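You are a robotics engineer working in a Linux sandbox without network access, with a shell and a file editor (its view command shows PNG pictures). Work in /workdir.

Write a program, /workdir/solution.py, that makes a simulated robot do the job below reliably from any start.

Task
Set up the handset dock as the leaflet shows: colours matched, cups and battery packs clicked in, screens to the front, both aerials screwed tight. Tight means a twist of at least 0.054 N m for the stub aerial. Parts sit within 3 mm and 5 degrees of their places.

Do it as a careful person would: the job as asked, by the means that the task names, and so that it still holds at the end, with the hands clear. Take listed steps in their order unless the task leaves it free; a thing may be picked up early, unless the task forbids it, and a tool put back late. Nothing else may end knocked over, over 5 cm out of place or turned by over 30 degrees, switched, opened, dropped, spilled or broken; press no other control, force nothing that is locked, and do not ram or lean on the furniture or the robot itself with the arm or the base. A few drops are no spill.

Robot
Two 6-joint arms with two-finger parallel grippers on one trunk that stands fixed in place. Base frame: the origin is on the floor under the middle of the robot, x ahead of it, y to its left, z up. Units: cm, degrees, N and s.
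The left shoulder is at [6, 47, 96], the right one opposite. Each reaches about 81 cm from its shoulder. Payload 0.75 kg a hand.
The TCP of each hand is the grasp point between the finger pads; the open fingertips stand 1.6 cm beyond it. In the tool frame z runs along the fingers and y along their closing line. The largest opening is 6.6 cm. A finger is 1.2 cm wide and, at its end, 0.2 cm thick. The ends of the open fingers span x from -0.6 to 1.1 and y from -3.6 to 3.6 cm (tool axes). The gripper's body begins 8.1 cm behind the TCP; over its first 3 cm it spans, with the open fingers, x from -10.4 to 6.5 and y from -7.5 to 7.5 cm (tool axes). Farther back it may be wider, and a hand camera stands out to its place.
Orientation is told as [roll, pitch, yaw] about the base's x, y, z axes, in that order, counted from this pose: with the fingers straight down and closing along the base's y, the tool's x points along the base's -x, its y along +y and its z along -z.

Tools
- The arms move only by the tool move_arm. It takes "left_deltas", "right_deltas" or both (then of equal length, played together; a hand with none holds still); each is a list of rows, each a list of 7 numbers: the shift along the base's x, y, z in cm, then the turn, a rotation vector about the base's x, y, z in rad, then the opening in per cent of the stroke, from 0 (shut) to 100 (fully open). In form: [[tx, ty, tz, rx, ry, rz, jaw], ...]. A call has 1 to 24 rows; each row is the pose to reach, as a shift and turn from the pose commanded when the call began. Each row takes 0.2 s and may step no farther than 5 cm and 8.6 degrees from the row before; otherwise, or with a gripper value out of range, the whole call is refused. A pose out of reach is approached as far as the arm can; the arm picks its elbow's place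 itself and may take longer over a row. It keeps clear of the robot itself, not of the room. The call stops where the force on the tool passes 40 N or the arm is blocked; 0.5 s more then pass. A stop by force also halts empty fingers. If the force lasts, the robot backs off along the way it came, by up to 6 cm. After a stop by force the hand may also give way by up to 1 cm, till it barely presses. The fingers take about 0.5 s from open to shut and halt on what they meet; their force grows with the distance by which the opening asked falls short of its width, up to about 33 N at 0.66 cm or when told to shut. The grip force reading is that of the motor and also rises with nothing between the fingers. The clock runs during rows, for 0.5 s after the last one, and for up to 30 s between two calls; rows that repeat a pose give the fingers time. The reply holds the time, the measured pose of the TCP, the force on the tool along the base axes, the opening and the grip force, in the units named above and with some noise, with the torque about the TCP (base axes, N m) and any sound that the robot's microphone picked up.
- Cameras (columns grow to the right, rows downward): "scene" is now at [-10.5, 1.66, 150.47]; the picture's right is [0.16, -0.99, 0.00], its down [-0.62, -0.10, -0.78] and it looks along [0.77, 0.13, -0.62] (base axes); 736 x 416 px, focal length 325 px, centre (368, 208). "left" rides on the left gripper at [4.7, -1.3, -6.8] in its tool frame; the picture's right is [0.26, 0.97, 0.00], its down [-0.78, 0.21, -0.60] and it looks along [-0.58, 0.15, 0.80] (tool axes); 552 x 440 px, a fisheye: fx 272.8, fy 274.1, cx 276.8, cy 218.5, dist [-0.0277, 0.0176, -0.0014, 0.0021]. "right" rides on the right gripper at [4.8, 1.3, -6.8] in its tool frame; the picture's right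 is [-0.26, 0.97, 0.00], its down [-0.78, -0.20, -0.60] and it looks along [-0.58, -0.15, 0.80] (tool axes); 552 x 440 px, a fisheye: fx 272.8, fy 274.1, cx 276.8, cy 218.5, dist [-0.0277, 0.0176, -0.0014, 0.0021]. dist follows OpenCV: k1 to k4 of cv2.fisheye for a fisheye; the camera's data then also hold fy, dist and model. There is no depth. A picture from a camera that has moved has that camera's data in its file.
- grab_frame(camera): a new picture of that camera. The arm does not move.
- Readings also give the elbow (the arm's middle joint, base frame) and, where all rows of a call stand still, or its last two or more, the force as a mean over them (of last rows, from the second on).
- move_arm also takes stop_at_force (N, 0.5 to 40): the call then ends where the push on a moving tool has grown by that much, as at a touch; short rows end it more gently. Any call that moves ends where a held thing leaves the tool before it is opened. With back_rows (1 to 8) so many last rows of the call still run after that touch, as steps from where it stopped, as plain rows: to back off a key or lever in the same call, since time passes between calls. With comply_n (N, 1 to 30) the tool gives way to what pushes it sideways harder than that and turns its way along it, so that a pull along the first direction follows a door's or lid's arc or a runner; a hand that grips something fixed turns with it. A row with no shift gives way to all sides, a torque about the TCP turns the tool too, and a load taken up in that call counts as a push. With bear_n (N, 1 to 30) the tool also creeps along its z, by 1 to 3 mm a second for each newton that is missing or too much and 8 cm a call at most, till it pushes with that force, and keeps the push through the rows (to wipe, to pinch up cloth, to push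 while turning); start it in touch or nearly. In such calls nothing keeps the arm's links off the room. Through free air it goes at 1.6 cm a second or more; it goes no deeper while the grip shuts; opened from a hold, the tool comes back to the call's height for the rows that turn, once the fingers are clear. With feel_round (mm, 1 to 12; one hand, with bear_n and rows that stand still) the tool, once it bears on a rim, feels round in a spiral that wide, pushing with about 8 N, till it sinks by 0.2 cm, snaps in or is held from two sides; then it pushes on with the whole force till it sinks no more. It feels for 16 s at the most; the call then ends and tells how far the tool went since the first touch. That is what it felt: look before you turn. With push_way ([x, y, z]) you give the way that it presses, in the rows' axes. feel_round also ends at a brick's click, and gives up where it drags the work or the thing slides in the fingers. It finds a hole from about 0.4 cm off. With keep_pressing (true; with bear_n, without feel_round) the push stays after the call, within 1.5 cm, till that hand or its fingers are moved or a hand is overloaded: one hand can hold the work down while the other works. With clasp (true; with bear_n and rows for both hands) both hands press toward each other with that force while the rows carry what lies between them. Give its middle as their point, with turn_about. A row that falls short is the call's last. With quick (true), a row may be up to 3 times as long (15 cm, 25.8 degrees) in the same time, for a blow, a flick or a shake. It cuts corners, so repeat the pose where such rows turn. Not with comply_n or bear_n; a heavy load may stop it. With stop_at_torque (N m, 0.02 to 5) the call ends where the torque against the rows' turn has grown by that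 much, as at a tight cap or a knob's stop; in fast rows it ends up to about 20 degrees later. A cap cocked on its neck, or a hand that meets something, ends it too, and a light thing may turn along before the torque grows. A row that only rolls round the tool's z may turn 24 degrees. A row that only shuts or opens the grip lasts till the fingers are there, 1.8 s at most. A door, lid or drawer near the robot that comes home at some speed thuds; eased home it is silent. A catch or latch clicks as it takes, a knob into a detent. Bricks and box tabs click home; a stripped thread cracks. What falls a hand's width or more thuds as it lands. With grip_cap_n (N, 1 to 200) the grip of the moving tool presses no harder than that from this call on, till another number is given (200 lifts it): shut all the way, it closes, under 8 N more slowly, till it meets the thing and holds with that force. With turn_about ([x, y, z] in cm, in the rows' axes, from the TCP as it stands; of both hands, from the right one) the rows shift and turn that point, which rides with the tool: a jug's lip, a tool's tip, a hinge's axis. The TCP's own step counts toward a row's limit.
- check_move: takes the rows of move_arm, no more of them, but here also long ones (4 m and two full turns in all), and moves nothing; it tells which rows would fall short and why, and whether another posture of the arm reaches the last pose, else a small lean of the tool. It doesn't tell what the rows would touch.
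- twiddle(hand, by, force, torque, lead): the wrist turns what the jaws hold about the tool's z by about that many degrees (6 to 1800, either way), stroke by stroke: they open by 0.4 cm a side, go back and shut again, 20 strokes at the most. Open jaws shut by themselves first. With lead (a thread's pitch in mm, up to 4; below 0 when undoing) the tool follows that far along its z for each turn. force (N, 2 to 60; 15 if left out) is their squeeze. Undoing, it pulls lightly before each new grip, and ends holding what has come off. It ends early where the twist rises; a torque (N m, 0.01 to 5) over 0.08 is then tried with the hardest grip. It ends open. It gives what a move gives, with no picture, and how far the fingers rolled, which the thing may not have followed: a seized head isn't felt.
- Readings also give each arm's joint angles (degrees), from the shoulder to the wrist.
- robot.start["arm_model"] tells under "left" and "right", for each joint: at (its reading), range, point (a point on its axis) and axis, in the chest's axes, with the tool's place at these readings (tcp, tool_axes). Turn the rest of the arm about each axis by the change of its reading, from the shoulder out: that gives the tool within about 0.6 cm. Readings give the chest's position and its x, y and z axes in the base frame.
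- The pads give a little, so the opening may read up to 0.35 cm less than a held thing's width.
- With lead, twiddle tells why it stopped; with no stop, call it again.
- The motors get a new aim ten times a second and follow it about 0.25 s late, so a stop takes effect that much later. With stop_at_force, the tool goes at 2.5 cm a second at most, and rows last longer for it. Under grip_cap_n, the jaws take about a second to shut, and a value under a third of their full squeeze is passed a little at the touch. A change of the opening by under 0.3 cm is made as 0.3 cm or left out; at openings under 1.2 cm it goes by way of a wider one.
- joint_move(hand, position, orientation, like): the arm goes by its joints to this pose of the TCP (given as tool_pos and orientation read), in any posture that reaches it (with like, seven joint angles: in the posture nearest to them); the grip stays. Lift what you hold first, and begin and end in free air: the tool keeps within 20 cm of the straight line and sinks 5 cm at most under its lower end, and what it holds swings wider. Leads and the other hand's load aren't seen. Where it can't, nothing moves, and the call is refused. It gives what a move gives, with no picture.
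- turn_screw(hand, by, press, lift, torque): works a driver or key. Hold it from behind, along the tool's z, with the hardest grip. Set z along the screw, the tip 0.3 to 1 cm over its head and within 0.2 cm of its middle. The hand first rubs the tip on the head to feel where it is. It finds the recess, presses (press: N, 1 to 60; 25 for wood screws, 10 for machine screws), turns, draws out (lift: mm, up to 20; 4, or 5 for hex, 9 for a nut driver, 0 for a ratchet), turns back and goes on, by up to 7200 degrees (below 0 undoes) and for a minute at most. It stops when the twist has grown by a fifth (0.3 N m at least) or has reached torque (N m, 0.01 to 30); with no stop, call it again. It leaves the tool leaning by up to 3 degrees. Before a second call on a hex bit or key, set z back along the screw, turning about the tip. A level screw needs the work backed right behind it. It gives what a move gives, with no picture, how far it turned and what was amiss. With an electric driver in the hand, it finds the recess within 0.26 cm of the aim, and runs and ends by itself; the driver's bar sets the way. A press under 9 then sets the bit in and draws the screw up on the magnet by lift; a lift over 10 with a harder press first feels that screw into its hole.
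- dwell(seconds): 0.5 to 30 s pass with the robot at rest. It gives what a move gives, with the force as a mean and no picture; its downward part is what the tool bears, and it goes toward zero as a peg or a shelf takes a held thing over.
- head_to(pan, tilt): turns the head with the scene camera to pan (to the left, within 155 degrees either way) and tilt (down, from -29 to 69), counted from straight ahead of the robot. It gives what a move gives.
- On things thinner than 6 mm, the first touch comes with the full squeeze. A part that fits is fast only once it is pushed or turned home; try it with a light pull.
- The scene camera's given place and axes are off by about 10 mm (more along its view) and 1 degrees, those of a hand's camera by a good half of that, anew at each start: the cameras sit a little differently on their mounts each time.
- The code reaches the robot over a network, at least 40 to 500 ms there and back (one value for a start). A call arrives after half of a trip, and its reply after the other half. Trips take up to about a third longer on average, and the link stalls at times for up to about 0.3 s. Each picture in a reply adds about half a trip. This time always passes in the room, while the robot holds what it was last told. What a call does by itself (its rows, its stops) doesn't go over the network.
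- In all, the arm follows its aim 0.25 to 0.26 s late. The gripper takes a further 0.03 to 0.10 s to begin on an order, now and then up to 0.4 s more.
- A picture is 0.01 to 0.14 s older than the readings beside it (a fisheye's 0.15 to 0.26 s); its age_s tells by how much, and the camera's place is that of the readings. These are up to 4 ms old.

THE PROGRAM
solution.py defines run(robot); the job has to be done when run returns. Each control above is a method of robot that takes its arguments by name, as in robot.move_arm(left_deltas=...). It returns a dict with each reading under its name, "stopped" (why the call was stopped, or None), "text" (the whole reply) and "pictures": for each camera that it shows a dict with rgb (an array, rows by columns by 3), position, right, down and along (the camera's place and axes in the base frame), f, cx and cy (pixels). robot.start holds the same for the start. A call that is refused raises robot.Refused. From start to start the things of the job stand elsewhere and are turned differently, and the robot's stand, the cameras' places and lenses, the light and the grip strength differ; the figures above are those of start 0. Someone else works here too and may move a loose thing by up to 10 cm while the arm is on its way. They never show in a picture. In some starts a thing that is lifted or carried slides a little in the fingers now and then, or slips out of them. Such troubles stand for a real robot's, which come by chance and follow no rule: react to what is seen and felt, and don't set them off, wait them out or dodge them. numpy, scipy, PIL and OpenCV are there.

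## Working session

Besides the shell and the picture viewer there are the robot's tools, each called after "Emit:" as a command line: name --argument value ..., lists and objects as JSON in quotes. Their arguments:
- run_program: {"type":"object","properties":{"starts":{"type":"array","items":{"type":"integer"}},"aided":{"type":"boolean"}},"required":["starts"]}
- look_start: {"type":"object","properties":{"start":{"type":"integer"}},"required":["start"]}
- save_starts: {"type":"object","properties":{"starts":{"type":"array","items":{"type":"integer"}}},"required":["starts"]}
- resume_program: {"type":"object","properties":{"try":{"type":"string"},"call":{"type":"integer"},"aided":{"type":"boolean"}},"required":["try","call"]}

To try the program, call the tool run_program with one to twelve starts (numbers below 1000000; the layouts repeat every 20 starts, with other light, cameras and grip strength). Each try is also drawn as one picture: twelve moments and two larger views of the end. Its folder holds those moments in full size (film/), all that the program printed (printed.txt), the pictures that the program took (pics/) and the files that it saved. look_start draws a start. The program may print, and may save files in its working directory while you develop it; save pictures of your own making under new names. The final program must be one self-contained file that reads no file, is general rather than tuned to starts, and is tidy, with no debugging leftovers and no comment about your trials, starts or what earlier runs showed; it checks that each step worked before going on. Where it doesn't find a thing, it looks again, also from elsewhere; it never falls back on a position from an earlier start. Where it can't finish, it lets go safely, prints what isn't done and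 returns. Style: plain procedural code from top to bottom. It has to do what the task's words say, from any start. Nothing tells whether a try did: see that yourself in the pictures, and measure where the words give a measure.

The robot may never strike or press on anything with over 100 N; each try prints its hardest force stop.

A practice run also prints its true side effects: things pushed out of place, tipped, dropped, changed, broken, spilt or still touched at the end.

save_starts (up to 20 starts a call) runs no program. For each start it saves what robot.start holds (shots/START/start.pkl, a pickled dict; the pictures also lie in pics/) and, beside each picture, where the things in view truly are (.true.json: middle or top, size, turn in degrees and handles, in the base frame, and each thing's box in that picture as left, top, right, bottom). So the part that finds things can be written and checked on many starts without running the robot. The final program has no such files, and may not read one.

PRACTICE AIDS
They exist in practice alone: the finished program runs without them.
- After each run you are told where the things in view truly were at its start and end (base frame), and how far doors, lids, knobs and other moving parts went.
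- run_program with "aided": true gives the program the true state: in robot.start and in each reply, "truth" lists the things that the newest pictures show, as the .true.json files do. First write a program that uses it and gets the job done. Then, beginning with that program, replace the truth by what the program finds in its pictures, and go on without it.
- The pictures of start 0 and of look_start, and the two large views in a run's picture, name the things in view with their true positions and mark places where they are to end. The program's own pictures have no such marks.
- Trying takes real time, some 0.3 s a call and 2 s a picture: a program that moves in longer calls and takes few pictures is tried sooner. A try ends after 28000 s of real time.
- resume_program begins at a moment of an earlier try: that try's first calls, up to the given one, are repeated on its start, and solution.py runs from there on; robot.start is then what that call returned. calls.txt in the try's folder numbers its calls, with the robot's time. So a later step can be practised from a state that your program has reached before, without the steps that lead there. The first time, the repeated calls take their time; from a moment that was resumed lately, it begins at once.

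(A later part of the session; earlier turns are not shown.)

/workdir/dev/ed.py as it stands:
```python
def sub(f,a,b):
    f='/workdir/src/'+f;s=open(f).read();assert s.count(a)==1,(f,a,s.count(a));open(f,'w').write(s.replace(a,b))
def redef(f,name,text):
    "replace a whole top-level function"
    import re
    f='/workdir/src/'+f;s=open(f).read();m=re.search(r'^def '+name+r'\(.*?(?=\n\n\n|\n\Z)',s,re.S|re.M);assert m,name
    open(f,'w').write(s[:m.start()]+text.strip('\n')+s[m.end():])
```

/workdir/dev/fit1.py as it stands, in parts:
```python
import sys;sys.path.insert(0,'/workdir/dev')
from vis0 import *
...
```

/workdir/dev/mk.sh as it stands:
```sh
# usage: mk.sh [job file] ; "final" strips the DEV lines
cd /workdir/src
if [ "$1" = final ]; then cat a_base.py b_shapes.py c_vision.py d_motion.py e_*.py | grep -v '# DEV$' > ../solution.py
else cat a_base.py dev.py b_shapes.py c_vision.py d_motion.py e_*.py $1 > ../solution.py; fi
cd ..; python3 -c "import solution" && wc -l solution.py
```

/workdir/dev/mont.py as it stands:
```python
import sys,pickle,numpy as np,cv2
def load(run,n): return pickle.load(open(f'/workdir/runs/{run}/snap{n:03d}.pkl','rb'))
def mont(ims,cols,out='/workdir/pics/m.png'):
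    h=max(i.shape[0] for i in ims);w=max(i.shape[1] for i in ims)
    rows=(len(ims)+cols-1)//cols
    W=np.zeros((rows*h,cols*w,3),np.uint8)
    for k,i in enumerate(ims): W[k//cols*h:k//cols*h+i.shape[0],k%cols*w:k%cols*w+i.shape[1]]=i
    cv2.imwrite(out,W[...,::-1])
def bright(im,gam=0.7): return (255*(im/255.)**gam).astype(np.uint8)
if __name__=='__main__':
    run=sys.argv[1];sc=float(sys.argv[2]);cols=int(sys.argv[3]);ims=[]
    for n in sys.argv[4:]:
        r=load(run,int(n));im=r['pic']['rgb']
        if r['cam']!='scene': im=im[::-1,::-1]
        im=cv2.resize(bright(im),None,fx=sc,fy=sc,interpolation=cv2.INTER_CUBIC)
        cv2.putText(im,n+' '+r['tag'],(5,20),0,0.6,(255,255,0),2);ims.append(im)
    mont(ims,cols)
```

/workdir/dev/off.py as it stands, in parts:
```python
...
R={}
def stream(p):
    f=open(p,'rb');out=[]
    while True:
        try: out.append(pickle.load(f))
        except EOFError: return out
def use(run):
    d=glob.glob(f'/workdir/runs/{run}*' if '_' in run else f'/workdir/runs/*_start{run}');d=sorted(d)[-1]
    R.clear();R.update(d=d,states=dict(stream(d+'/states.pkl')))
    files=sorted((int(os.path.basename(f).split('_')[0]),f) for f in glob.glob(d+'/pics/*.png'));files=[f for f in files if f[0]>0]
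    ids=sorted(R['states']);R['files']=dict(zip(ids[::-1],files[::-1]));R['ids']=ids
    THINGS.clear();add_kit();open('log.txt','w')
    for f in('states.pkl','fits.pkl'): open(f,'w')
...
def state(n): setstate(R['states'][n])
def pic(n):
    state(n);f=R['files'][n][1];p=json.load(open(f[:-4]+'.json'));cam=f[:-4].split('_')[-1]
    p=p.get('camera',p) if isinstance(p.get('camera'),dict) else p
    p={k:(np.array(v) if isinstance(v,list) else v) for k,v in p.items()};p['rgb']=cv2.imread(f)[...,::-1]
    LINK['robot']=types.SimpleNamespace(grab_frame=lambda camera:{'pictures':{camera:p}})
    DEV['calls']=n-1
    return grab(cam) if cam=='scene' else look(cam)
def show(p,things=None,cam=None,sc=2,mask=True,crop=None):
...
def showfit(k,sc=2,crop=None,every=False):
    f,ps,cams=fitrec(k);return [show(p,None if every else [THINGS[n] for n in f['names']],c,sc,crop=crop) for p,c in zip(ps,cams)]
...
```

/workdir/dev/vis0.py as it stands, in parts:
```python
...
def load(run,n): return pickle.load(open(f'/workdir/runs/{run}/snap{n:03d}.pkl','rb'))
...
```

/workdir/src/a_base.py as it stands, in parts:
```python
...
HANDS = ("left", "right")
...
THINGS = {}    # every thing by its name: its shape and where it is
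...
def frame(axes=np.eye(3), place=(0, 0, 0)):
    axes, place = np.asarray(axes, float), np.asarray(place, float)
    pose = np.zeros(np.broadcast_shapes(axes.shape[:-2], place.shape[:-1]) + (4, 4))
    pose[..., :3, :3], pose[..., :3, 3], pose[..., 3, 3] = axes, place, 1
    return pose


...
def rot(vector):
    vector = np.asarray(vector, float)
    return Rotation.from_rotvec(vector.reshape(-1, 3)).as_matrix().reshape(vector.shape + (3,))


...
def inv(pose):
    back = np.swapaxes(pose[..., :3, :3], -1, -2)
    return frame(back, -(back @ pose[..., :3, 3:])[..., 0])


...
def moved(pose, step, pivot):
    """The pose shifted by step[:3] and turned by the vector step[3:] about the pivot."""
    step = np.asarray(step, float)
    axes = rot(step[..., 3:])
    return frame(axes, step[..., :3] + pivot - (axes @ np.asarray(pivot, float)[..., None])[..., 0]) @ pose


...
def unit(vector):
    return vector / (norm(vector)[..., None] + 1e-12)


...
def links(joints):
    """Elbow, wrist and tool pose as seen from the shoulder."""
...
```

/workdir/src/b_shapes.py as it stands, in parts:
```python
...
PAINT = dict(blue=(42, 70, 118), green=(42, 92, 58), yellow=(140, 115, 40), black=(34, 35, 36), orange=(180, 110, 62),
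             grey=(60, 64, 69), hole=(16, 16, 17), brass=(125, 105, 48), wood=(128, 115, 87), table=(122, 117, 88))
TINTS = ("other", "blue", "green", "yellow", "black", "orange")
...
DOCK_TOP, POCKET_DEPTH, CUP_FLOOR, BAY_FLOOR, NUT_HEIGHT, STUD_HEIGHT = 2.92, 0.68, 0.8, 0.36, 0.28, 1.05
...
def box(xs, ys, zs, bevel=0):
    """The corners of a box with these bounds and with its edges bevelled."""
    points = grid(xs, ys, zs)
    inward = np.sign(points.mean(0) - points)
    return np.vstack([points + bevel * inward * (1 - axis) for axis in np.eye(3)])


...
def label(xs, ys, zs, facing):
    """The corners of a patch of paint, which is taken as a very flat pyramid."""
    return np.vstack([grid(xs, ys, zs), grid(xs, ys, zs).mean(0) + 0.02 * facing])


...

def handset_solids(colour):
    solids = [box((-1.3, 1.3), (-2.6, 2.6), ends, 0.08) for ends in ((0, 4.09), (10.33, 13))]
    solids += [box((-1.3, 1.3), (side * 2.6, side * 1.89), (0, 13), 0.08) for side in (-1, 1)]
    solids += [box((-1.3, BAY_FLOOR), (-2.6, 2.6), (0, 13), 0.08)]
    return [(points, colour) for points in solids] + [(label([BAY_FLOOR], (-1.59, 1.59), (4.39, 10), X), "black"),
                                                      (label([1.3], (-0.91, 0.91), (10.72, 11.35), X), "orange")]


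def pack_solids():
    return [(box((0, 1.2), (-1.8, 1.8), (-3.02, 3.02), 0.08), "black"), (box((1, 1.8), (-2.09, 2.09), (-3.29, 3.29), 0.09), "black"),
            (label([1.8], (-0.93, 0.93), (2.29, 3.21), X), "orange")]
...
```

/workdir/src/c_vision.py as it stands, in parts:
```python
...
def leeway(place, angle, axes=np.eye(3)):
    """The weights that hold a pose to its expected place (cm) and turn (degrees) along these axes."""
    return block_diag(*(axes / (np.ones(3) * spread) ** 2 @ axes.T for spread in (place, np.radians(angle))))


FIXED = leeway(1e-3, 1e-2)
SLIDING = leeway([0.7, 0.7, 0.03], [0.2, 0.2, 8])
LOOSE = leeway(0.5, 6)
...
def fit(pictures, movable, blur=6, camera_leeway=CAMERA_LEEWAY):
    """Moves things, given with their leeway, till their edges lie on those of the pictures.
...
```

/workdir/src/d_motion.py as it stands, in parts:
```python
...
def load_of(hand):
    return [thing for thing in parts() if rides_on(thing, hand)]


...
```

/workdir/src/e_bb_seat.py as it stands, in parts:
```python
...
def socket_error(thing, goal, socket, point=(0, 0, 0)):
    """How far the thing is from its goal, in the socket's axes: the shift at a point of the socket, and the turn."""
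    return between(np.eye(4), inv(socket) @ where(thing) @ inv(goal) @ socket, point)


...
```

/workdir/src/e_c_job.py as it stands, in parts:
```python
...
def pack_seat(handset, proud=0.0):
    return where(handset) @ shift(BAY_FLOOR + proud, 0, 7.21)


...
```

View /workdir/pics/m.png

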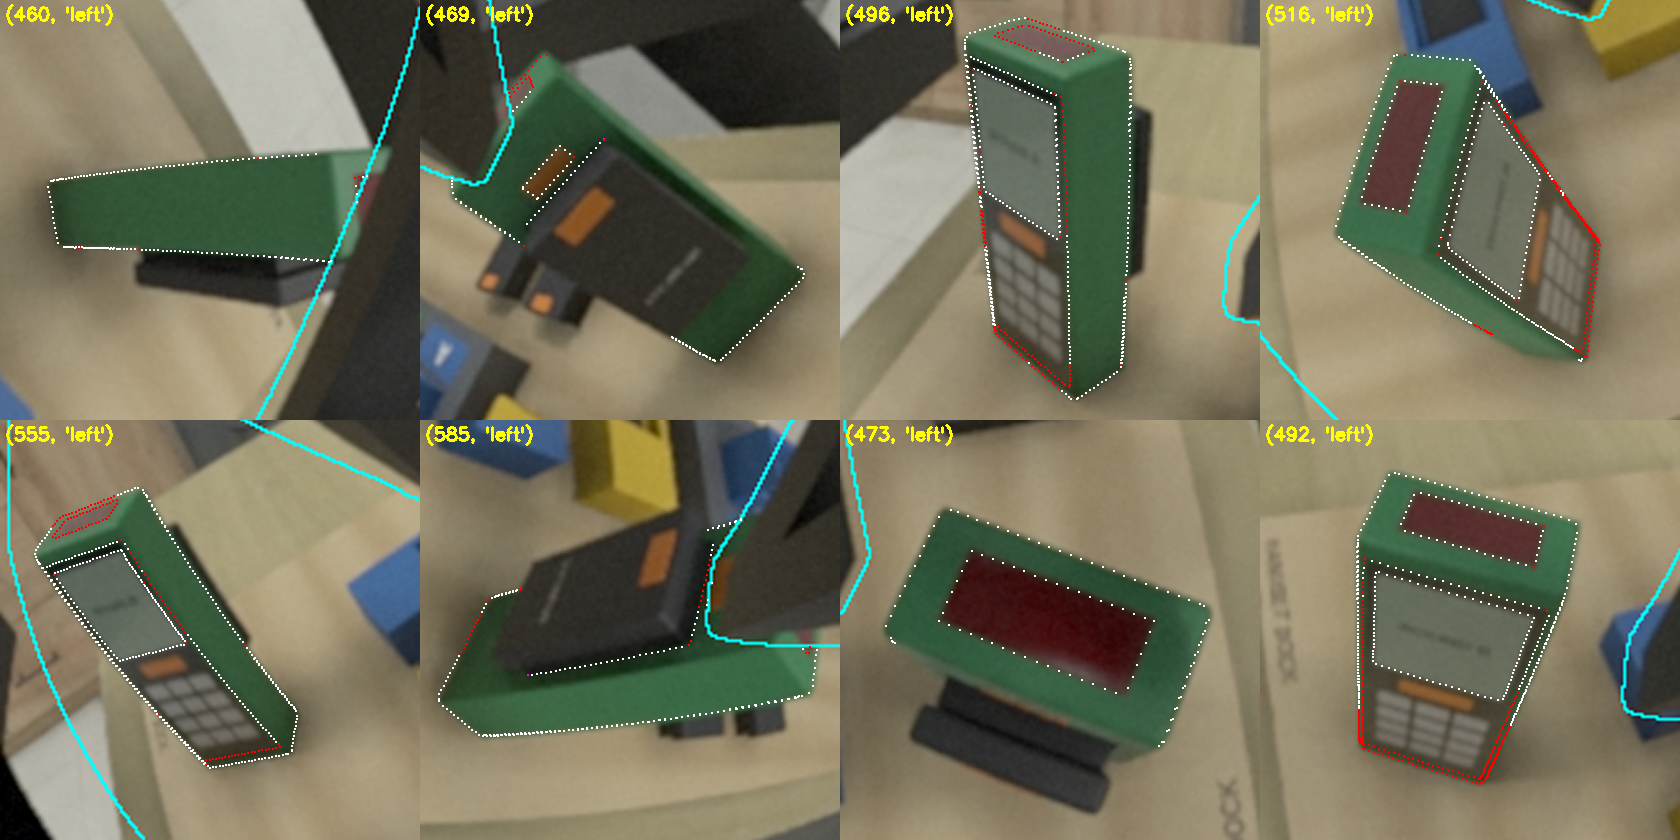

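```bash
cd /workdir; cat > /tmp/e.py <<'E'
import sys;sys.path.insert(0,'/workdir/dev')
from ed import *
redef('b_shapes.py','handset_solids','''
def handset_solids(colour):
    solids = [box((-1.3, 1.3), (-2.58, 2.58), ends, 0.15) for ends in ((0, 4.09), (10.33, 13))]
    solids += [box((-1.3, 1.3), (side * 2.58, side * 1.89), (0.3, 12.7), 0.1) for side in (-1, 1)]
    solids += [box((-1.3, BAY_FLOOR), (-2.58, 2.58), (0.3, 12.7), 0.14)]
    return [(points, colour) for points in solids] + [
        (label([BAY_FLOOR], (-1.59, 1.59), (4.39, 10), X), "black"), (label([1.3], (-0.91, 0.91), (10.72, 11.35), X), "orange"),
        (label([-1.3], (-2.33, 2.33), (0.7, 12.33), -X), "panel"), (label([-1.32], (-2.02, 2.02), (7.35, 12), -X), "screen"),
        (label((-0.68, 0.68), (-1.68, 1.68), [13], Z), "window")]
''')
sub('b_shapes.py','''grey=(60, 64, 69), hole=(16, 16, 17), brass=(125, 105, 48), wood=(128, 115, 87), table=(122, 117, 88))''',
'''grey=(60, 64, 69), hole=(16, 16, 17), brass=(125, 105, 48), wood=(128, 115, 87), table=(122, 117, 88),
             panel=(40, 38, 32), screen=(85, 95, 80), window=(70, 32, 32))''')
E
python3 /tmp/e.py; sh dev/mk.sh x_2.py; cat > /tmp/q.py <<'E'
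import sys;sys.path.insert(0,'/workdir/dev')
from shapefit import *
for run,name,pk,ids,st in(('016_start10','green handset','pack 1',[460,469,485,496,506,565,585,596,473,479],463),('016_start0','blue handset','pack 2',None,None)):
    use(run)
    if ids is None:
        st=[i for i in R['ids'] if i>455][0];ids=[i for i in R['ids'] if 455<i<525][::2]
    ps=[pic(i) for i in ids];state(st);h=THINGS[name];k=THINGS[pk]
    cams=fit(ps,[(h,SLIDING)],4,leeway(.08,.2))
    for p,c in zip(ps,cams): p['pose']=c
    print(h['support'],socket_error(k,pack_seat(h),pack_seat(h)))
    cams=fit(ps,[(k,LOOSE)],8,leeway(.02,.05));e=socket_error(k,pack_seat(h),pack_seat(h));print(k['support'],e[:3],np.degrees(e[3:]))
    if run=='016_start10': mont([show(p,[k],c,3,crop=420) for p,c in zip(ps,cams)][:8],4)
E
python3 /tmp/q.py
```

```text
1727 solution.py
0.726871457706232 [ 0.4  0.  -0.   0.  -0.   0. ]
0.7694493474096992 [ 0.52  0.02 -0.05] [-0.07  2.16  0.58]
0.8455421910243774 [ 0.4  0.   0.   0.   0.  -0. ]
0.6783569822375722 [ 0.51 -0.03 -0.08] [-0.06  0.21  0.46]
```

View /workdir/pics/m.png

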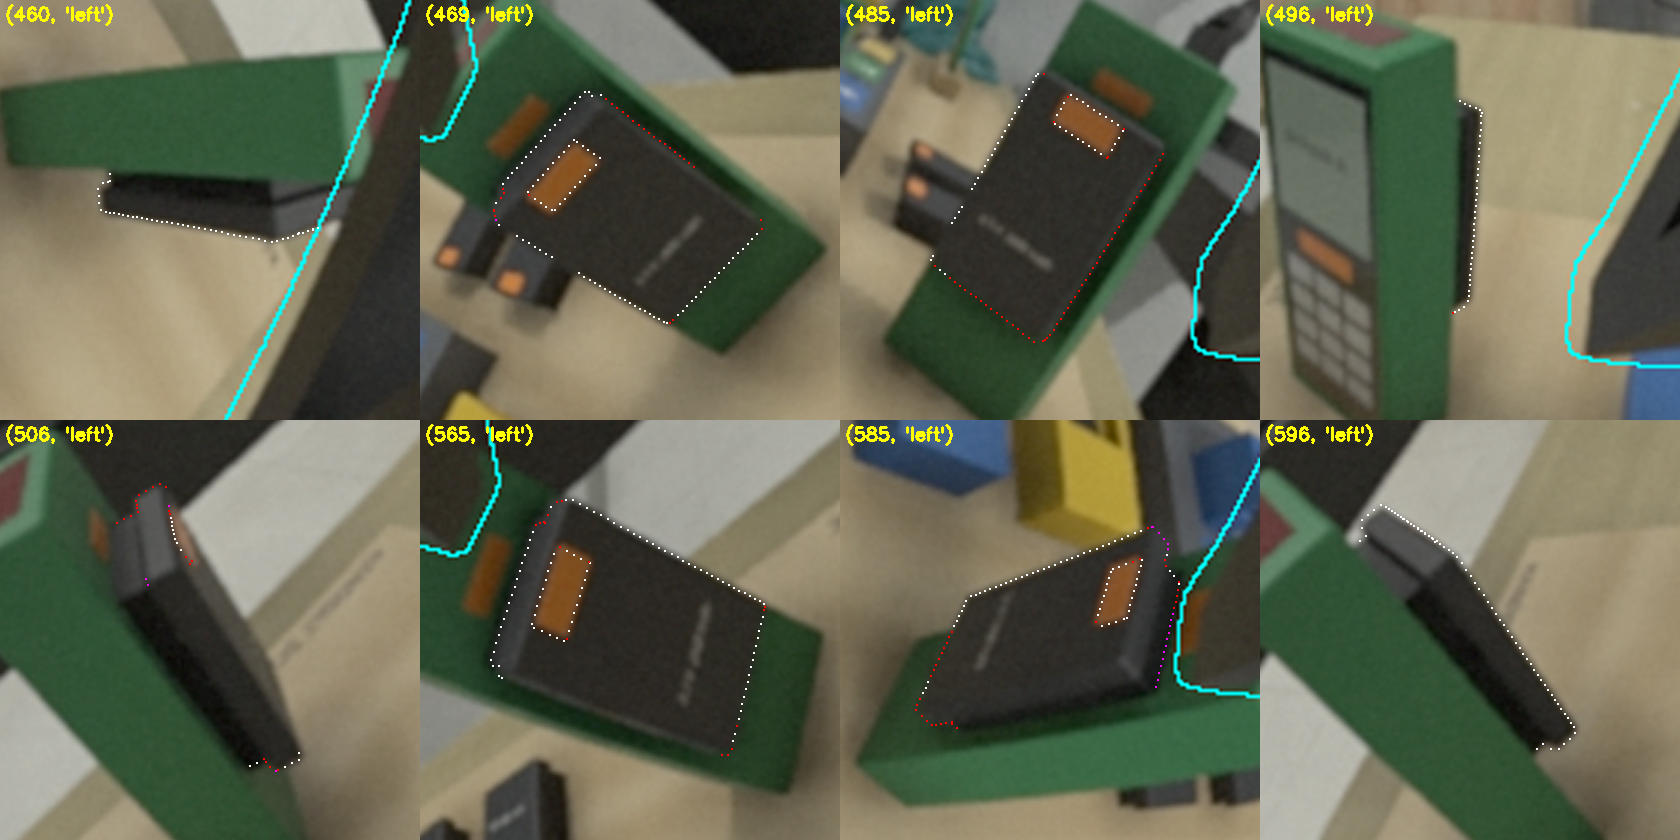

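```bash
cd /workdir; cat > /tmp/q.py <<'E'
import sys;sys.path.insert(0,'/workdir/dev')
from off import *
use('016_start0');F=stream(R['d']+'/fits.pkl')
low=[];seen=set()
for f in F:
    i=f['pics'][0][0][0]
    if len(f['pics'])==1 and i>66 and i not in seen and f['state']['calls']==i:
        seen.add(i);t=f['state']['things'][f['names'][0]]
        if t['support']<.7: low.append((f['n'],i,f['names'][0],round(t['support'],2)))
print(len(seen),low)
ims=[]
for k in (110,459,103,106): ims+=showfit(k,1.5,None)
mont(ims,2)
E
python3 /tmp/q.py
```

```text
82 [(110, 322, 'green handset', np.float64(0.41)), (119, 326, 'green handset', np.float64(0.31)), (138, 455, 'blue handset', np.float64(0.6)), (139, 459, 'blue handset', np.float64(0.69)), (164, 468, 'blue handset', np.float64(0.7)), (214, 483, 'blue handset', np.float64(0.29)), (234, 489, 'blue handset', np.float64(0.67)), (259, 498, 'blue handset', np.float64(0.68)), (280, 504, 'blue handset', np.float64(0.26)), (288, 507, 'blue handset', np.float64(0.68)), (334, 522, 'blue handset', np.float64(0.48)), (367, 534, 'blue handset', np.float64(0.02)), (387, 537, 'blue handset', np.float64(0.02)), (428, 577, 'blue handset', np.float64(0.11)), (442, 587, 'blue handset', np.float64(0.66)), (459, 628, 'yellow handset', np.float64(0.55)), (485, 640, 'yellow handset', np.float64(0.57)), (523, 712, 'yellow handset', np.float64(0.0))]
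```

View /workdir/pics/m.png

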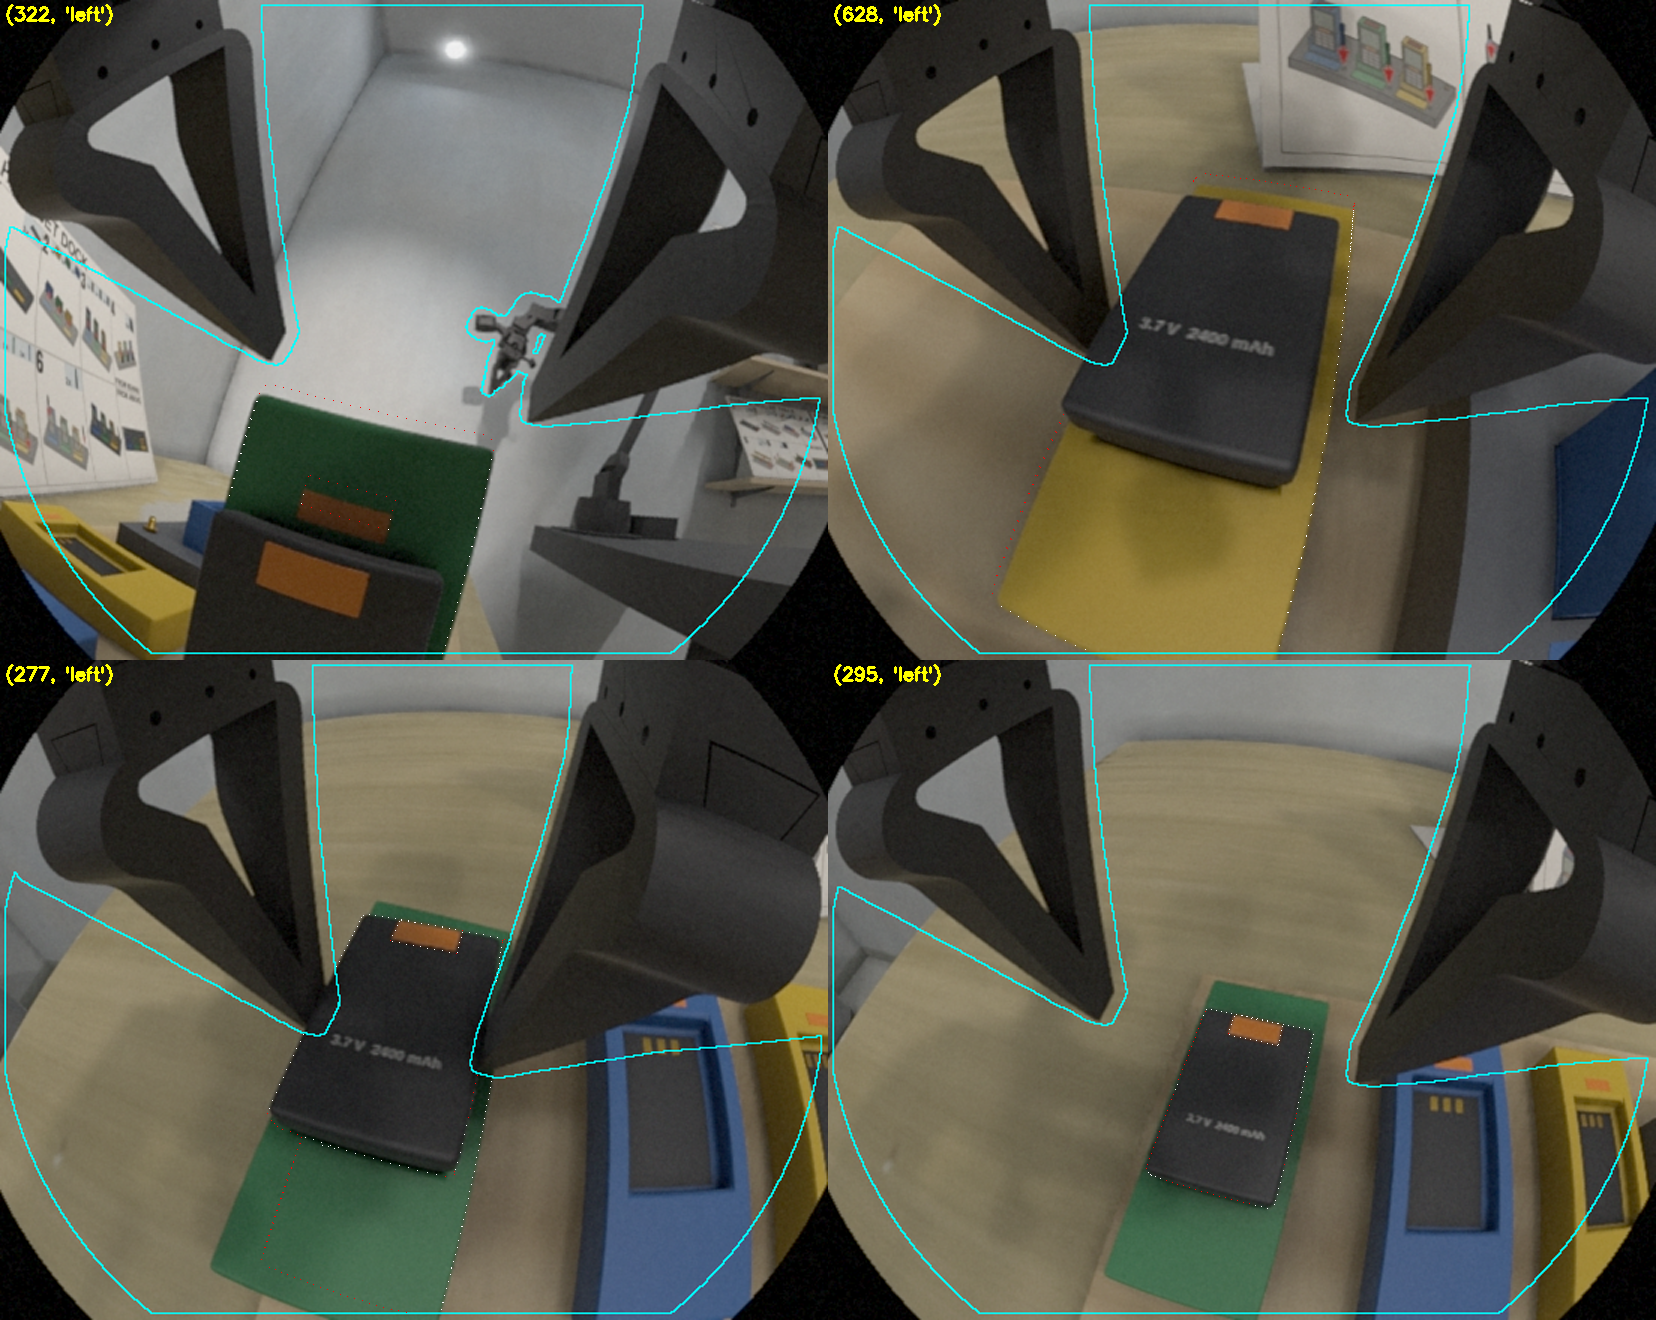

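```bash
cd /workdir; cat > /tmp/q.py <<'E'
import sys;sys.path.insert(0,'/workdir/dev')
from off import *
S.dev_fit=lambda *a:None
out={}
for run in ('016_start0','016_start10','015_start3'):
    use(run);last=R['states'][[i for i in R['ids'] if i>70][0]];rows=[]
    for i in R['ids'][1:]:
        if run=='016_start10' and i>720: break
        if i<70: R['states'][i]['ARM']=last['ARM']
        p=pic(i)
        if 'dist' not in p: continue
        d=THINGS['dock'];d['at']=np.eye(4)
        cam=fit([p],[(d,FIXED)],6,leeway(.5,1))[0]
        if d['support']>.55 and d['shown']>200:
            h=p['id'][1];rows.append((i,h,p['joints'],cam,p['pose'],d['support'],d['shown'],bool(load_of(h))))
    out[run]=(rows,last['ARM']);print(run,len(rows))
pickle.dump(out,open('/tmp/armdata.pkl','wb'))
E
python3 /tmp/q.py; cat > /tmp/q2.py <<'E'
import sys;sys.path.insert(0,'/workdir/dev')
from off import *
out=pickle.load(open('/tmp/armdata.pkl','rb'))
def torques(q):
    e,w,p=links(q);t=p[:,:3,3];r=unit(np.c_[np.cos(q[:,0]),np.sin(q[:,0]),0*q[:,0]])
    g=w+.45*(t-w);f=(e+w)/2
    h=lambda a:(a*r).sum(1)
    T2=(.8*h(e/2)+.8*h(f)+1.0*h(g))/100*9.8;T3=(.8*h(f-e)+1.*h(g-e))/100*9.8
    ax4=unit(w-e);ax5=unit(np.cross(ax4,t-w));M=np.cross(g-w,-Z)/100*9.8
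    return np.c_[0*T2,T2,T3,(M*ax4).sum(1),(M*ax5).sum(1),0*T2]
for run,(rows,arm) in out.items():
  for h in HANDS:
    rr=[r for r in rows if r[1]==h];q=np.array([r[2] for r in rr]);C=np.array([r[3] for r in rr]);cal=np.array([r[0]<70 for r in rr])
    T=torques(q);T=T-T[cal].mean(0)
    for name,extra in(('plain',np.zeros(18)),('sag',np.r_[[0,.005,.005,.02,.02,0],[0]*12]),('scale',np.r_[[0]*6,[.02]*6,[0]*6]),('len',np.r_[[0]*12,[.3]*6]),('all',np.r_[[0,.005,.005,.02,.02,0],[.02]*6,[0]*6])):
        spread=np.r_[2,2,2,.015,.015,.04,.03,.03,.03,.06,.06,.06,.4,.4,.6,.007,.007,.007,extra]
        def err(v):
            v=v*spread;qq=q+arm[h]['offset']+v[6:12]+T*v[18:24]+(q-q[cal].mean(0))*v[24:30];e,w,p=links(qq)
            p=p.copy();p[:,:3,3]+=unit(e)*v[30]+unit(w-e)*v[31]+p[:,:3,2]*v[32]
            P=moved(arm[h]['base'],v[:6],np.zeros(3))@p@arm[h]['mount']@frame(rot(v[15:18]),v[12:15])
            E=P@inv(C);return np.c_[E[:,:3,3],Rotation.from_matrix(E[:,:3,:3]).as_rotvec()],P
        f=lambda v:np.r_[(err(v)[0]/[.06,.06,.06,.004,.004,.004]).ravel(),v]
        if name=='plain':
            e,P=err(np.zeros(36));print(run,h,len(rr),'as run: cam pos rms',np.sqrt(((P-C)[~cal,:3,3]**2).mean(0)),'deg',np.degrees(np.sqrt((e[~cal,3:]**2).mean(0))))
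        v=least_squares(f,np.zeros(36),loss='soft_l1').x;e,P=err(v)
        print('   ',name,np.sqrt((e[:,:3]**2).mean(0)).round(3).tolist(),np.degrees(np.sqrt((e[:,3:]**2).mean(0))),'cost',round((np.minimum(f(v)**2,9)).sum()),(np.degrees((v*spread)[18:24]) if 'sag'==name else (v*spread)[24:30]*100 if name=='scale' else (v*spread)[30:33] if name=='len' else ''))
E
python3 /tmp/q2.py
```

```text
016_start0 103
016_start10 70
015_start3 47
016_start0 left 70 as run: cam pos rms [0.13 0.09 0.18] deg [0.17 0.22 0.17]
    plain [0.103, 0.099, 0.096] [0.17 0.2  0.17] cost 533 
    sag [0.104, 0.096, 0.095] [0.17 0.2  0.17] cost 529 [ 0.   -0.01  0.03 -0.09 -0.18  0.  ]
    scale [0.098, 0.089, 0.097] [0.18 0.2  0.16] cost 508 [ 0.25  0.15  0.19 -0.11  0.13 -0.04]
    len [0.093, 0.088, 0.098] [0.17 0.2  0.17] cost 506 [0.15 0.05 0.03]
    all [0.093, 0.086, 0.088] [0.18 0.2  0.16] cost 489 
016_start0 right 33 as run: cam pos rms [0.14 0.09 0.16] deg [0.2  0.28 0.18]
    plain [0.101, 0.113, 0.09] [0.17 0.22 0.14] cost 260 
    sag [0.102, 0.109, 0.09] [0.17 0.22 0.14] cost 262 [ 0.   -0.02  0.03  0.04 -0.07  0.  ]
    scale [0.095, 0.107, 0.09] [0.17 0.22 0.13] cost 254 [0.06 0.07 0.3  0.   0.03 0.02]
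    len [0.087, 0.111, 0.092] [0.17 0.22 0.14] cost 242 [0.19 0.05 0.05]
    all [0.09, 0.105, 0.082] [0.16 0.21 0.14] cost 241 
016_start10 left 48 as run: cam pos rms [0.11 0.09 0.12] deg [0.18 0.24 0.23]
    plain [0.058, 0.071, 0.075] [0.13 0.2  0.16] cost 225 
    sag [0.059, 0.071, 0.073] [0.12 0.19 0.16] cost 221 [ 0.    0.01 -0.04 -0.13 -0.08  0.  ]
    scale [0.06, 0.07, 0.072] [0.13 0.19 0.16] cost 224 [ 0.08  0.27  0.14 -0.    0.08 -0.01]
    len [0.06, 0.069, 0.074] [0.13 0.2  0.16] cost 225 [ 0.03  0.02 -0.01]
    all [0.057, 0.07, 0.071] [0.13 0.19 0.15] cost 214 
016_start10 right 22 as run: cam pos rms [0.15 0.12 0.18] deg [0.21 0.32 0.27]
    plain [0.045, 0.084, 0.05] [0.18 0.29 0.22] cost 135 
    sag [0.045, 0.073, 0.062] [0.15 0.28 0.21] cost 128 [ 0.   -0.03 -0.02 -0.27 -0.14  0.  ]
    scale [0.047, 0.059, 0.068] [0.15 0.26 0.21] cost 120 [-0.07 -0.17  0.39  0.2   0.07 -0.02]
    len [0.038, 0.077, 0.057] [0.17 0.28 0.21] cost 121 [0.13 0.12 0.07]
    all [0.045, 0.052, 0.057] [0.15 0.27 0.2 ] cost 109 
015_start3 left 22 as run: cam pos rms [0.07 0.06 0.05] deg [0.17 0.25 0.08]
    plain [0.036, 0.038, 0.041] [0.13 0.17 0.08] cost 49 
    sag [0.03, 0.036, 0.042] [0.14 0.17 0.08] cost 47 [-0.    0.01 -0.01 -0.04 -0.14  0.  ]
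    scale [0.024, 0.033, 0.041] [0.12 0.17 0.08] cost 42 [ 0.1   0.16  0.19 -0.06 -0.03 -0.01]
    len [0.029, 0.028, 0.04] [0.14 0.17 0.08] cost 42 [0.14 0.08 0.03]
    all [0.023, 0.028, 0.031] [0.11 0.18 0.09] cost 37 
015_start3 right 25 as run: cam pos rms [0.13 0.12 0.08] deg [0.15 0.18 0.18]
    plain [0.091, 0.065, 0.08] [0.12 0.18 0.15] cost 105 
    sag [0.09, 0.062, 0.081] [0.11 0.17 0.14] cost 102 [ 0.   -0.01  0.    0.04 -0.1   0.  ]
    scale [0.088, 0.06, 0.08] [0.11 0.17 0.13] cost 98 [-0.12 -0.17  0.1  -0.07 -0.05 -0.03]
    len [0.087, 0.06, 0.081] [0.12 0.17 0.15] cost 104 [0.05 0.07 0.01]
    all [0.088, 0.058, 0.077] [0.11 0.17 0.13] cost 99 
```

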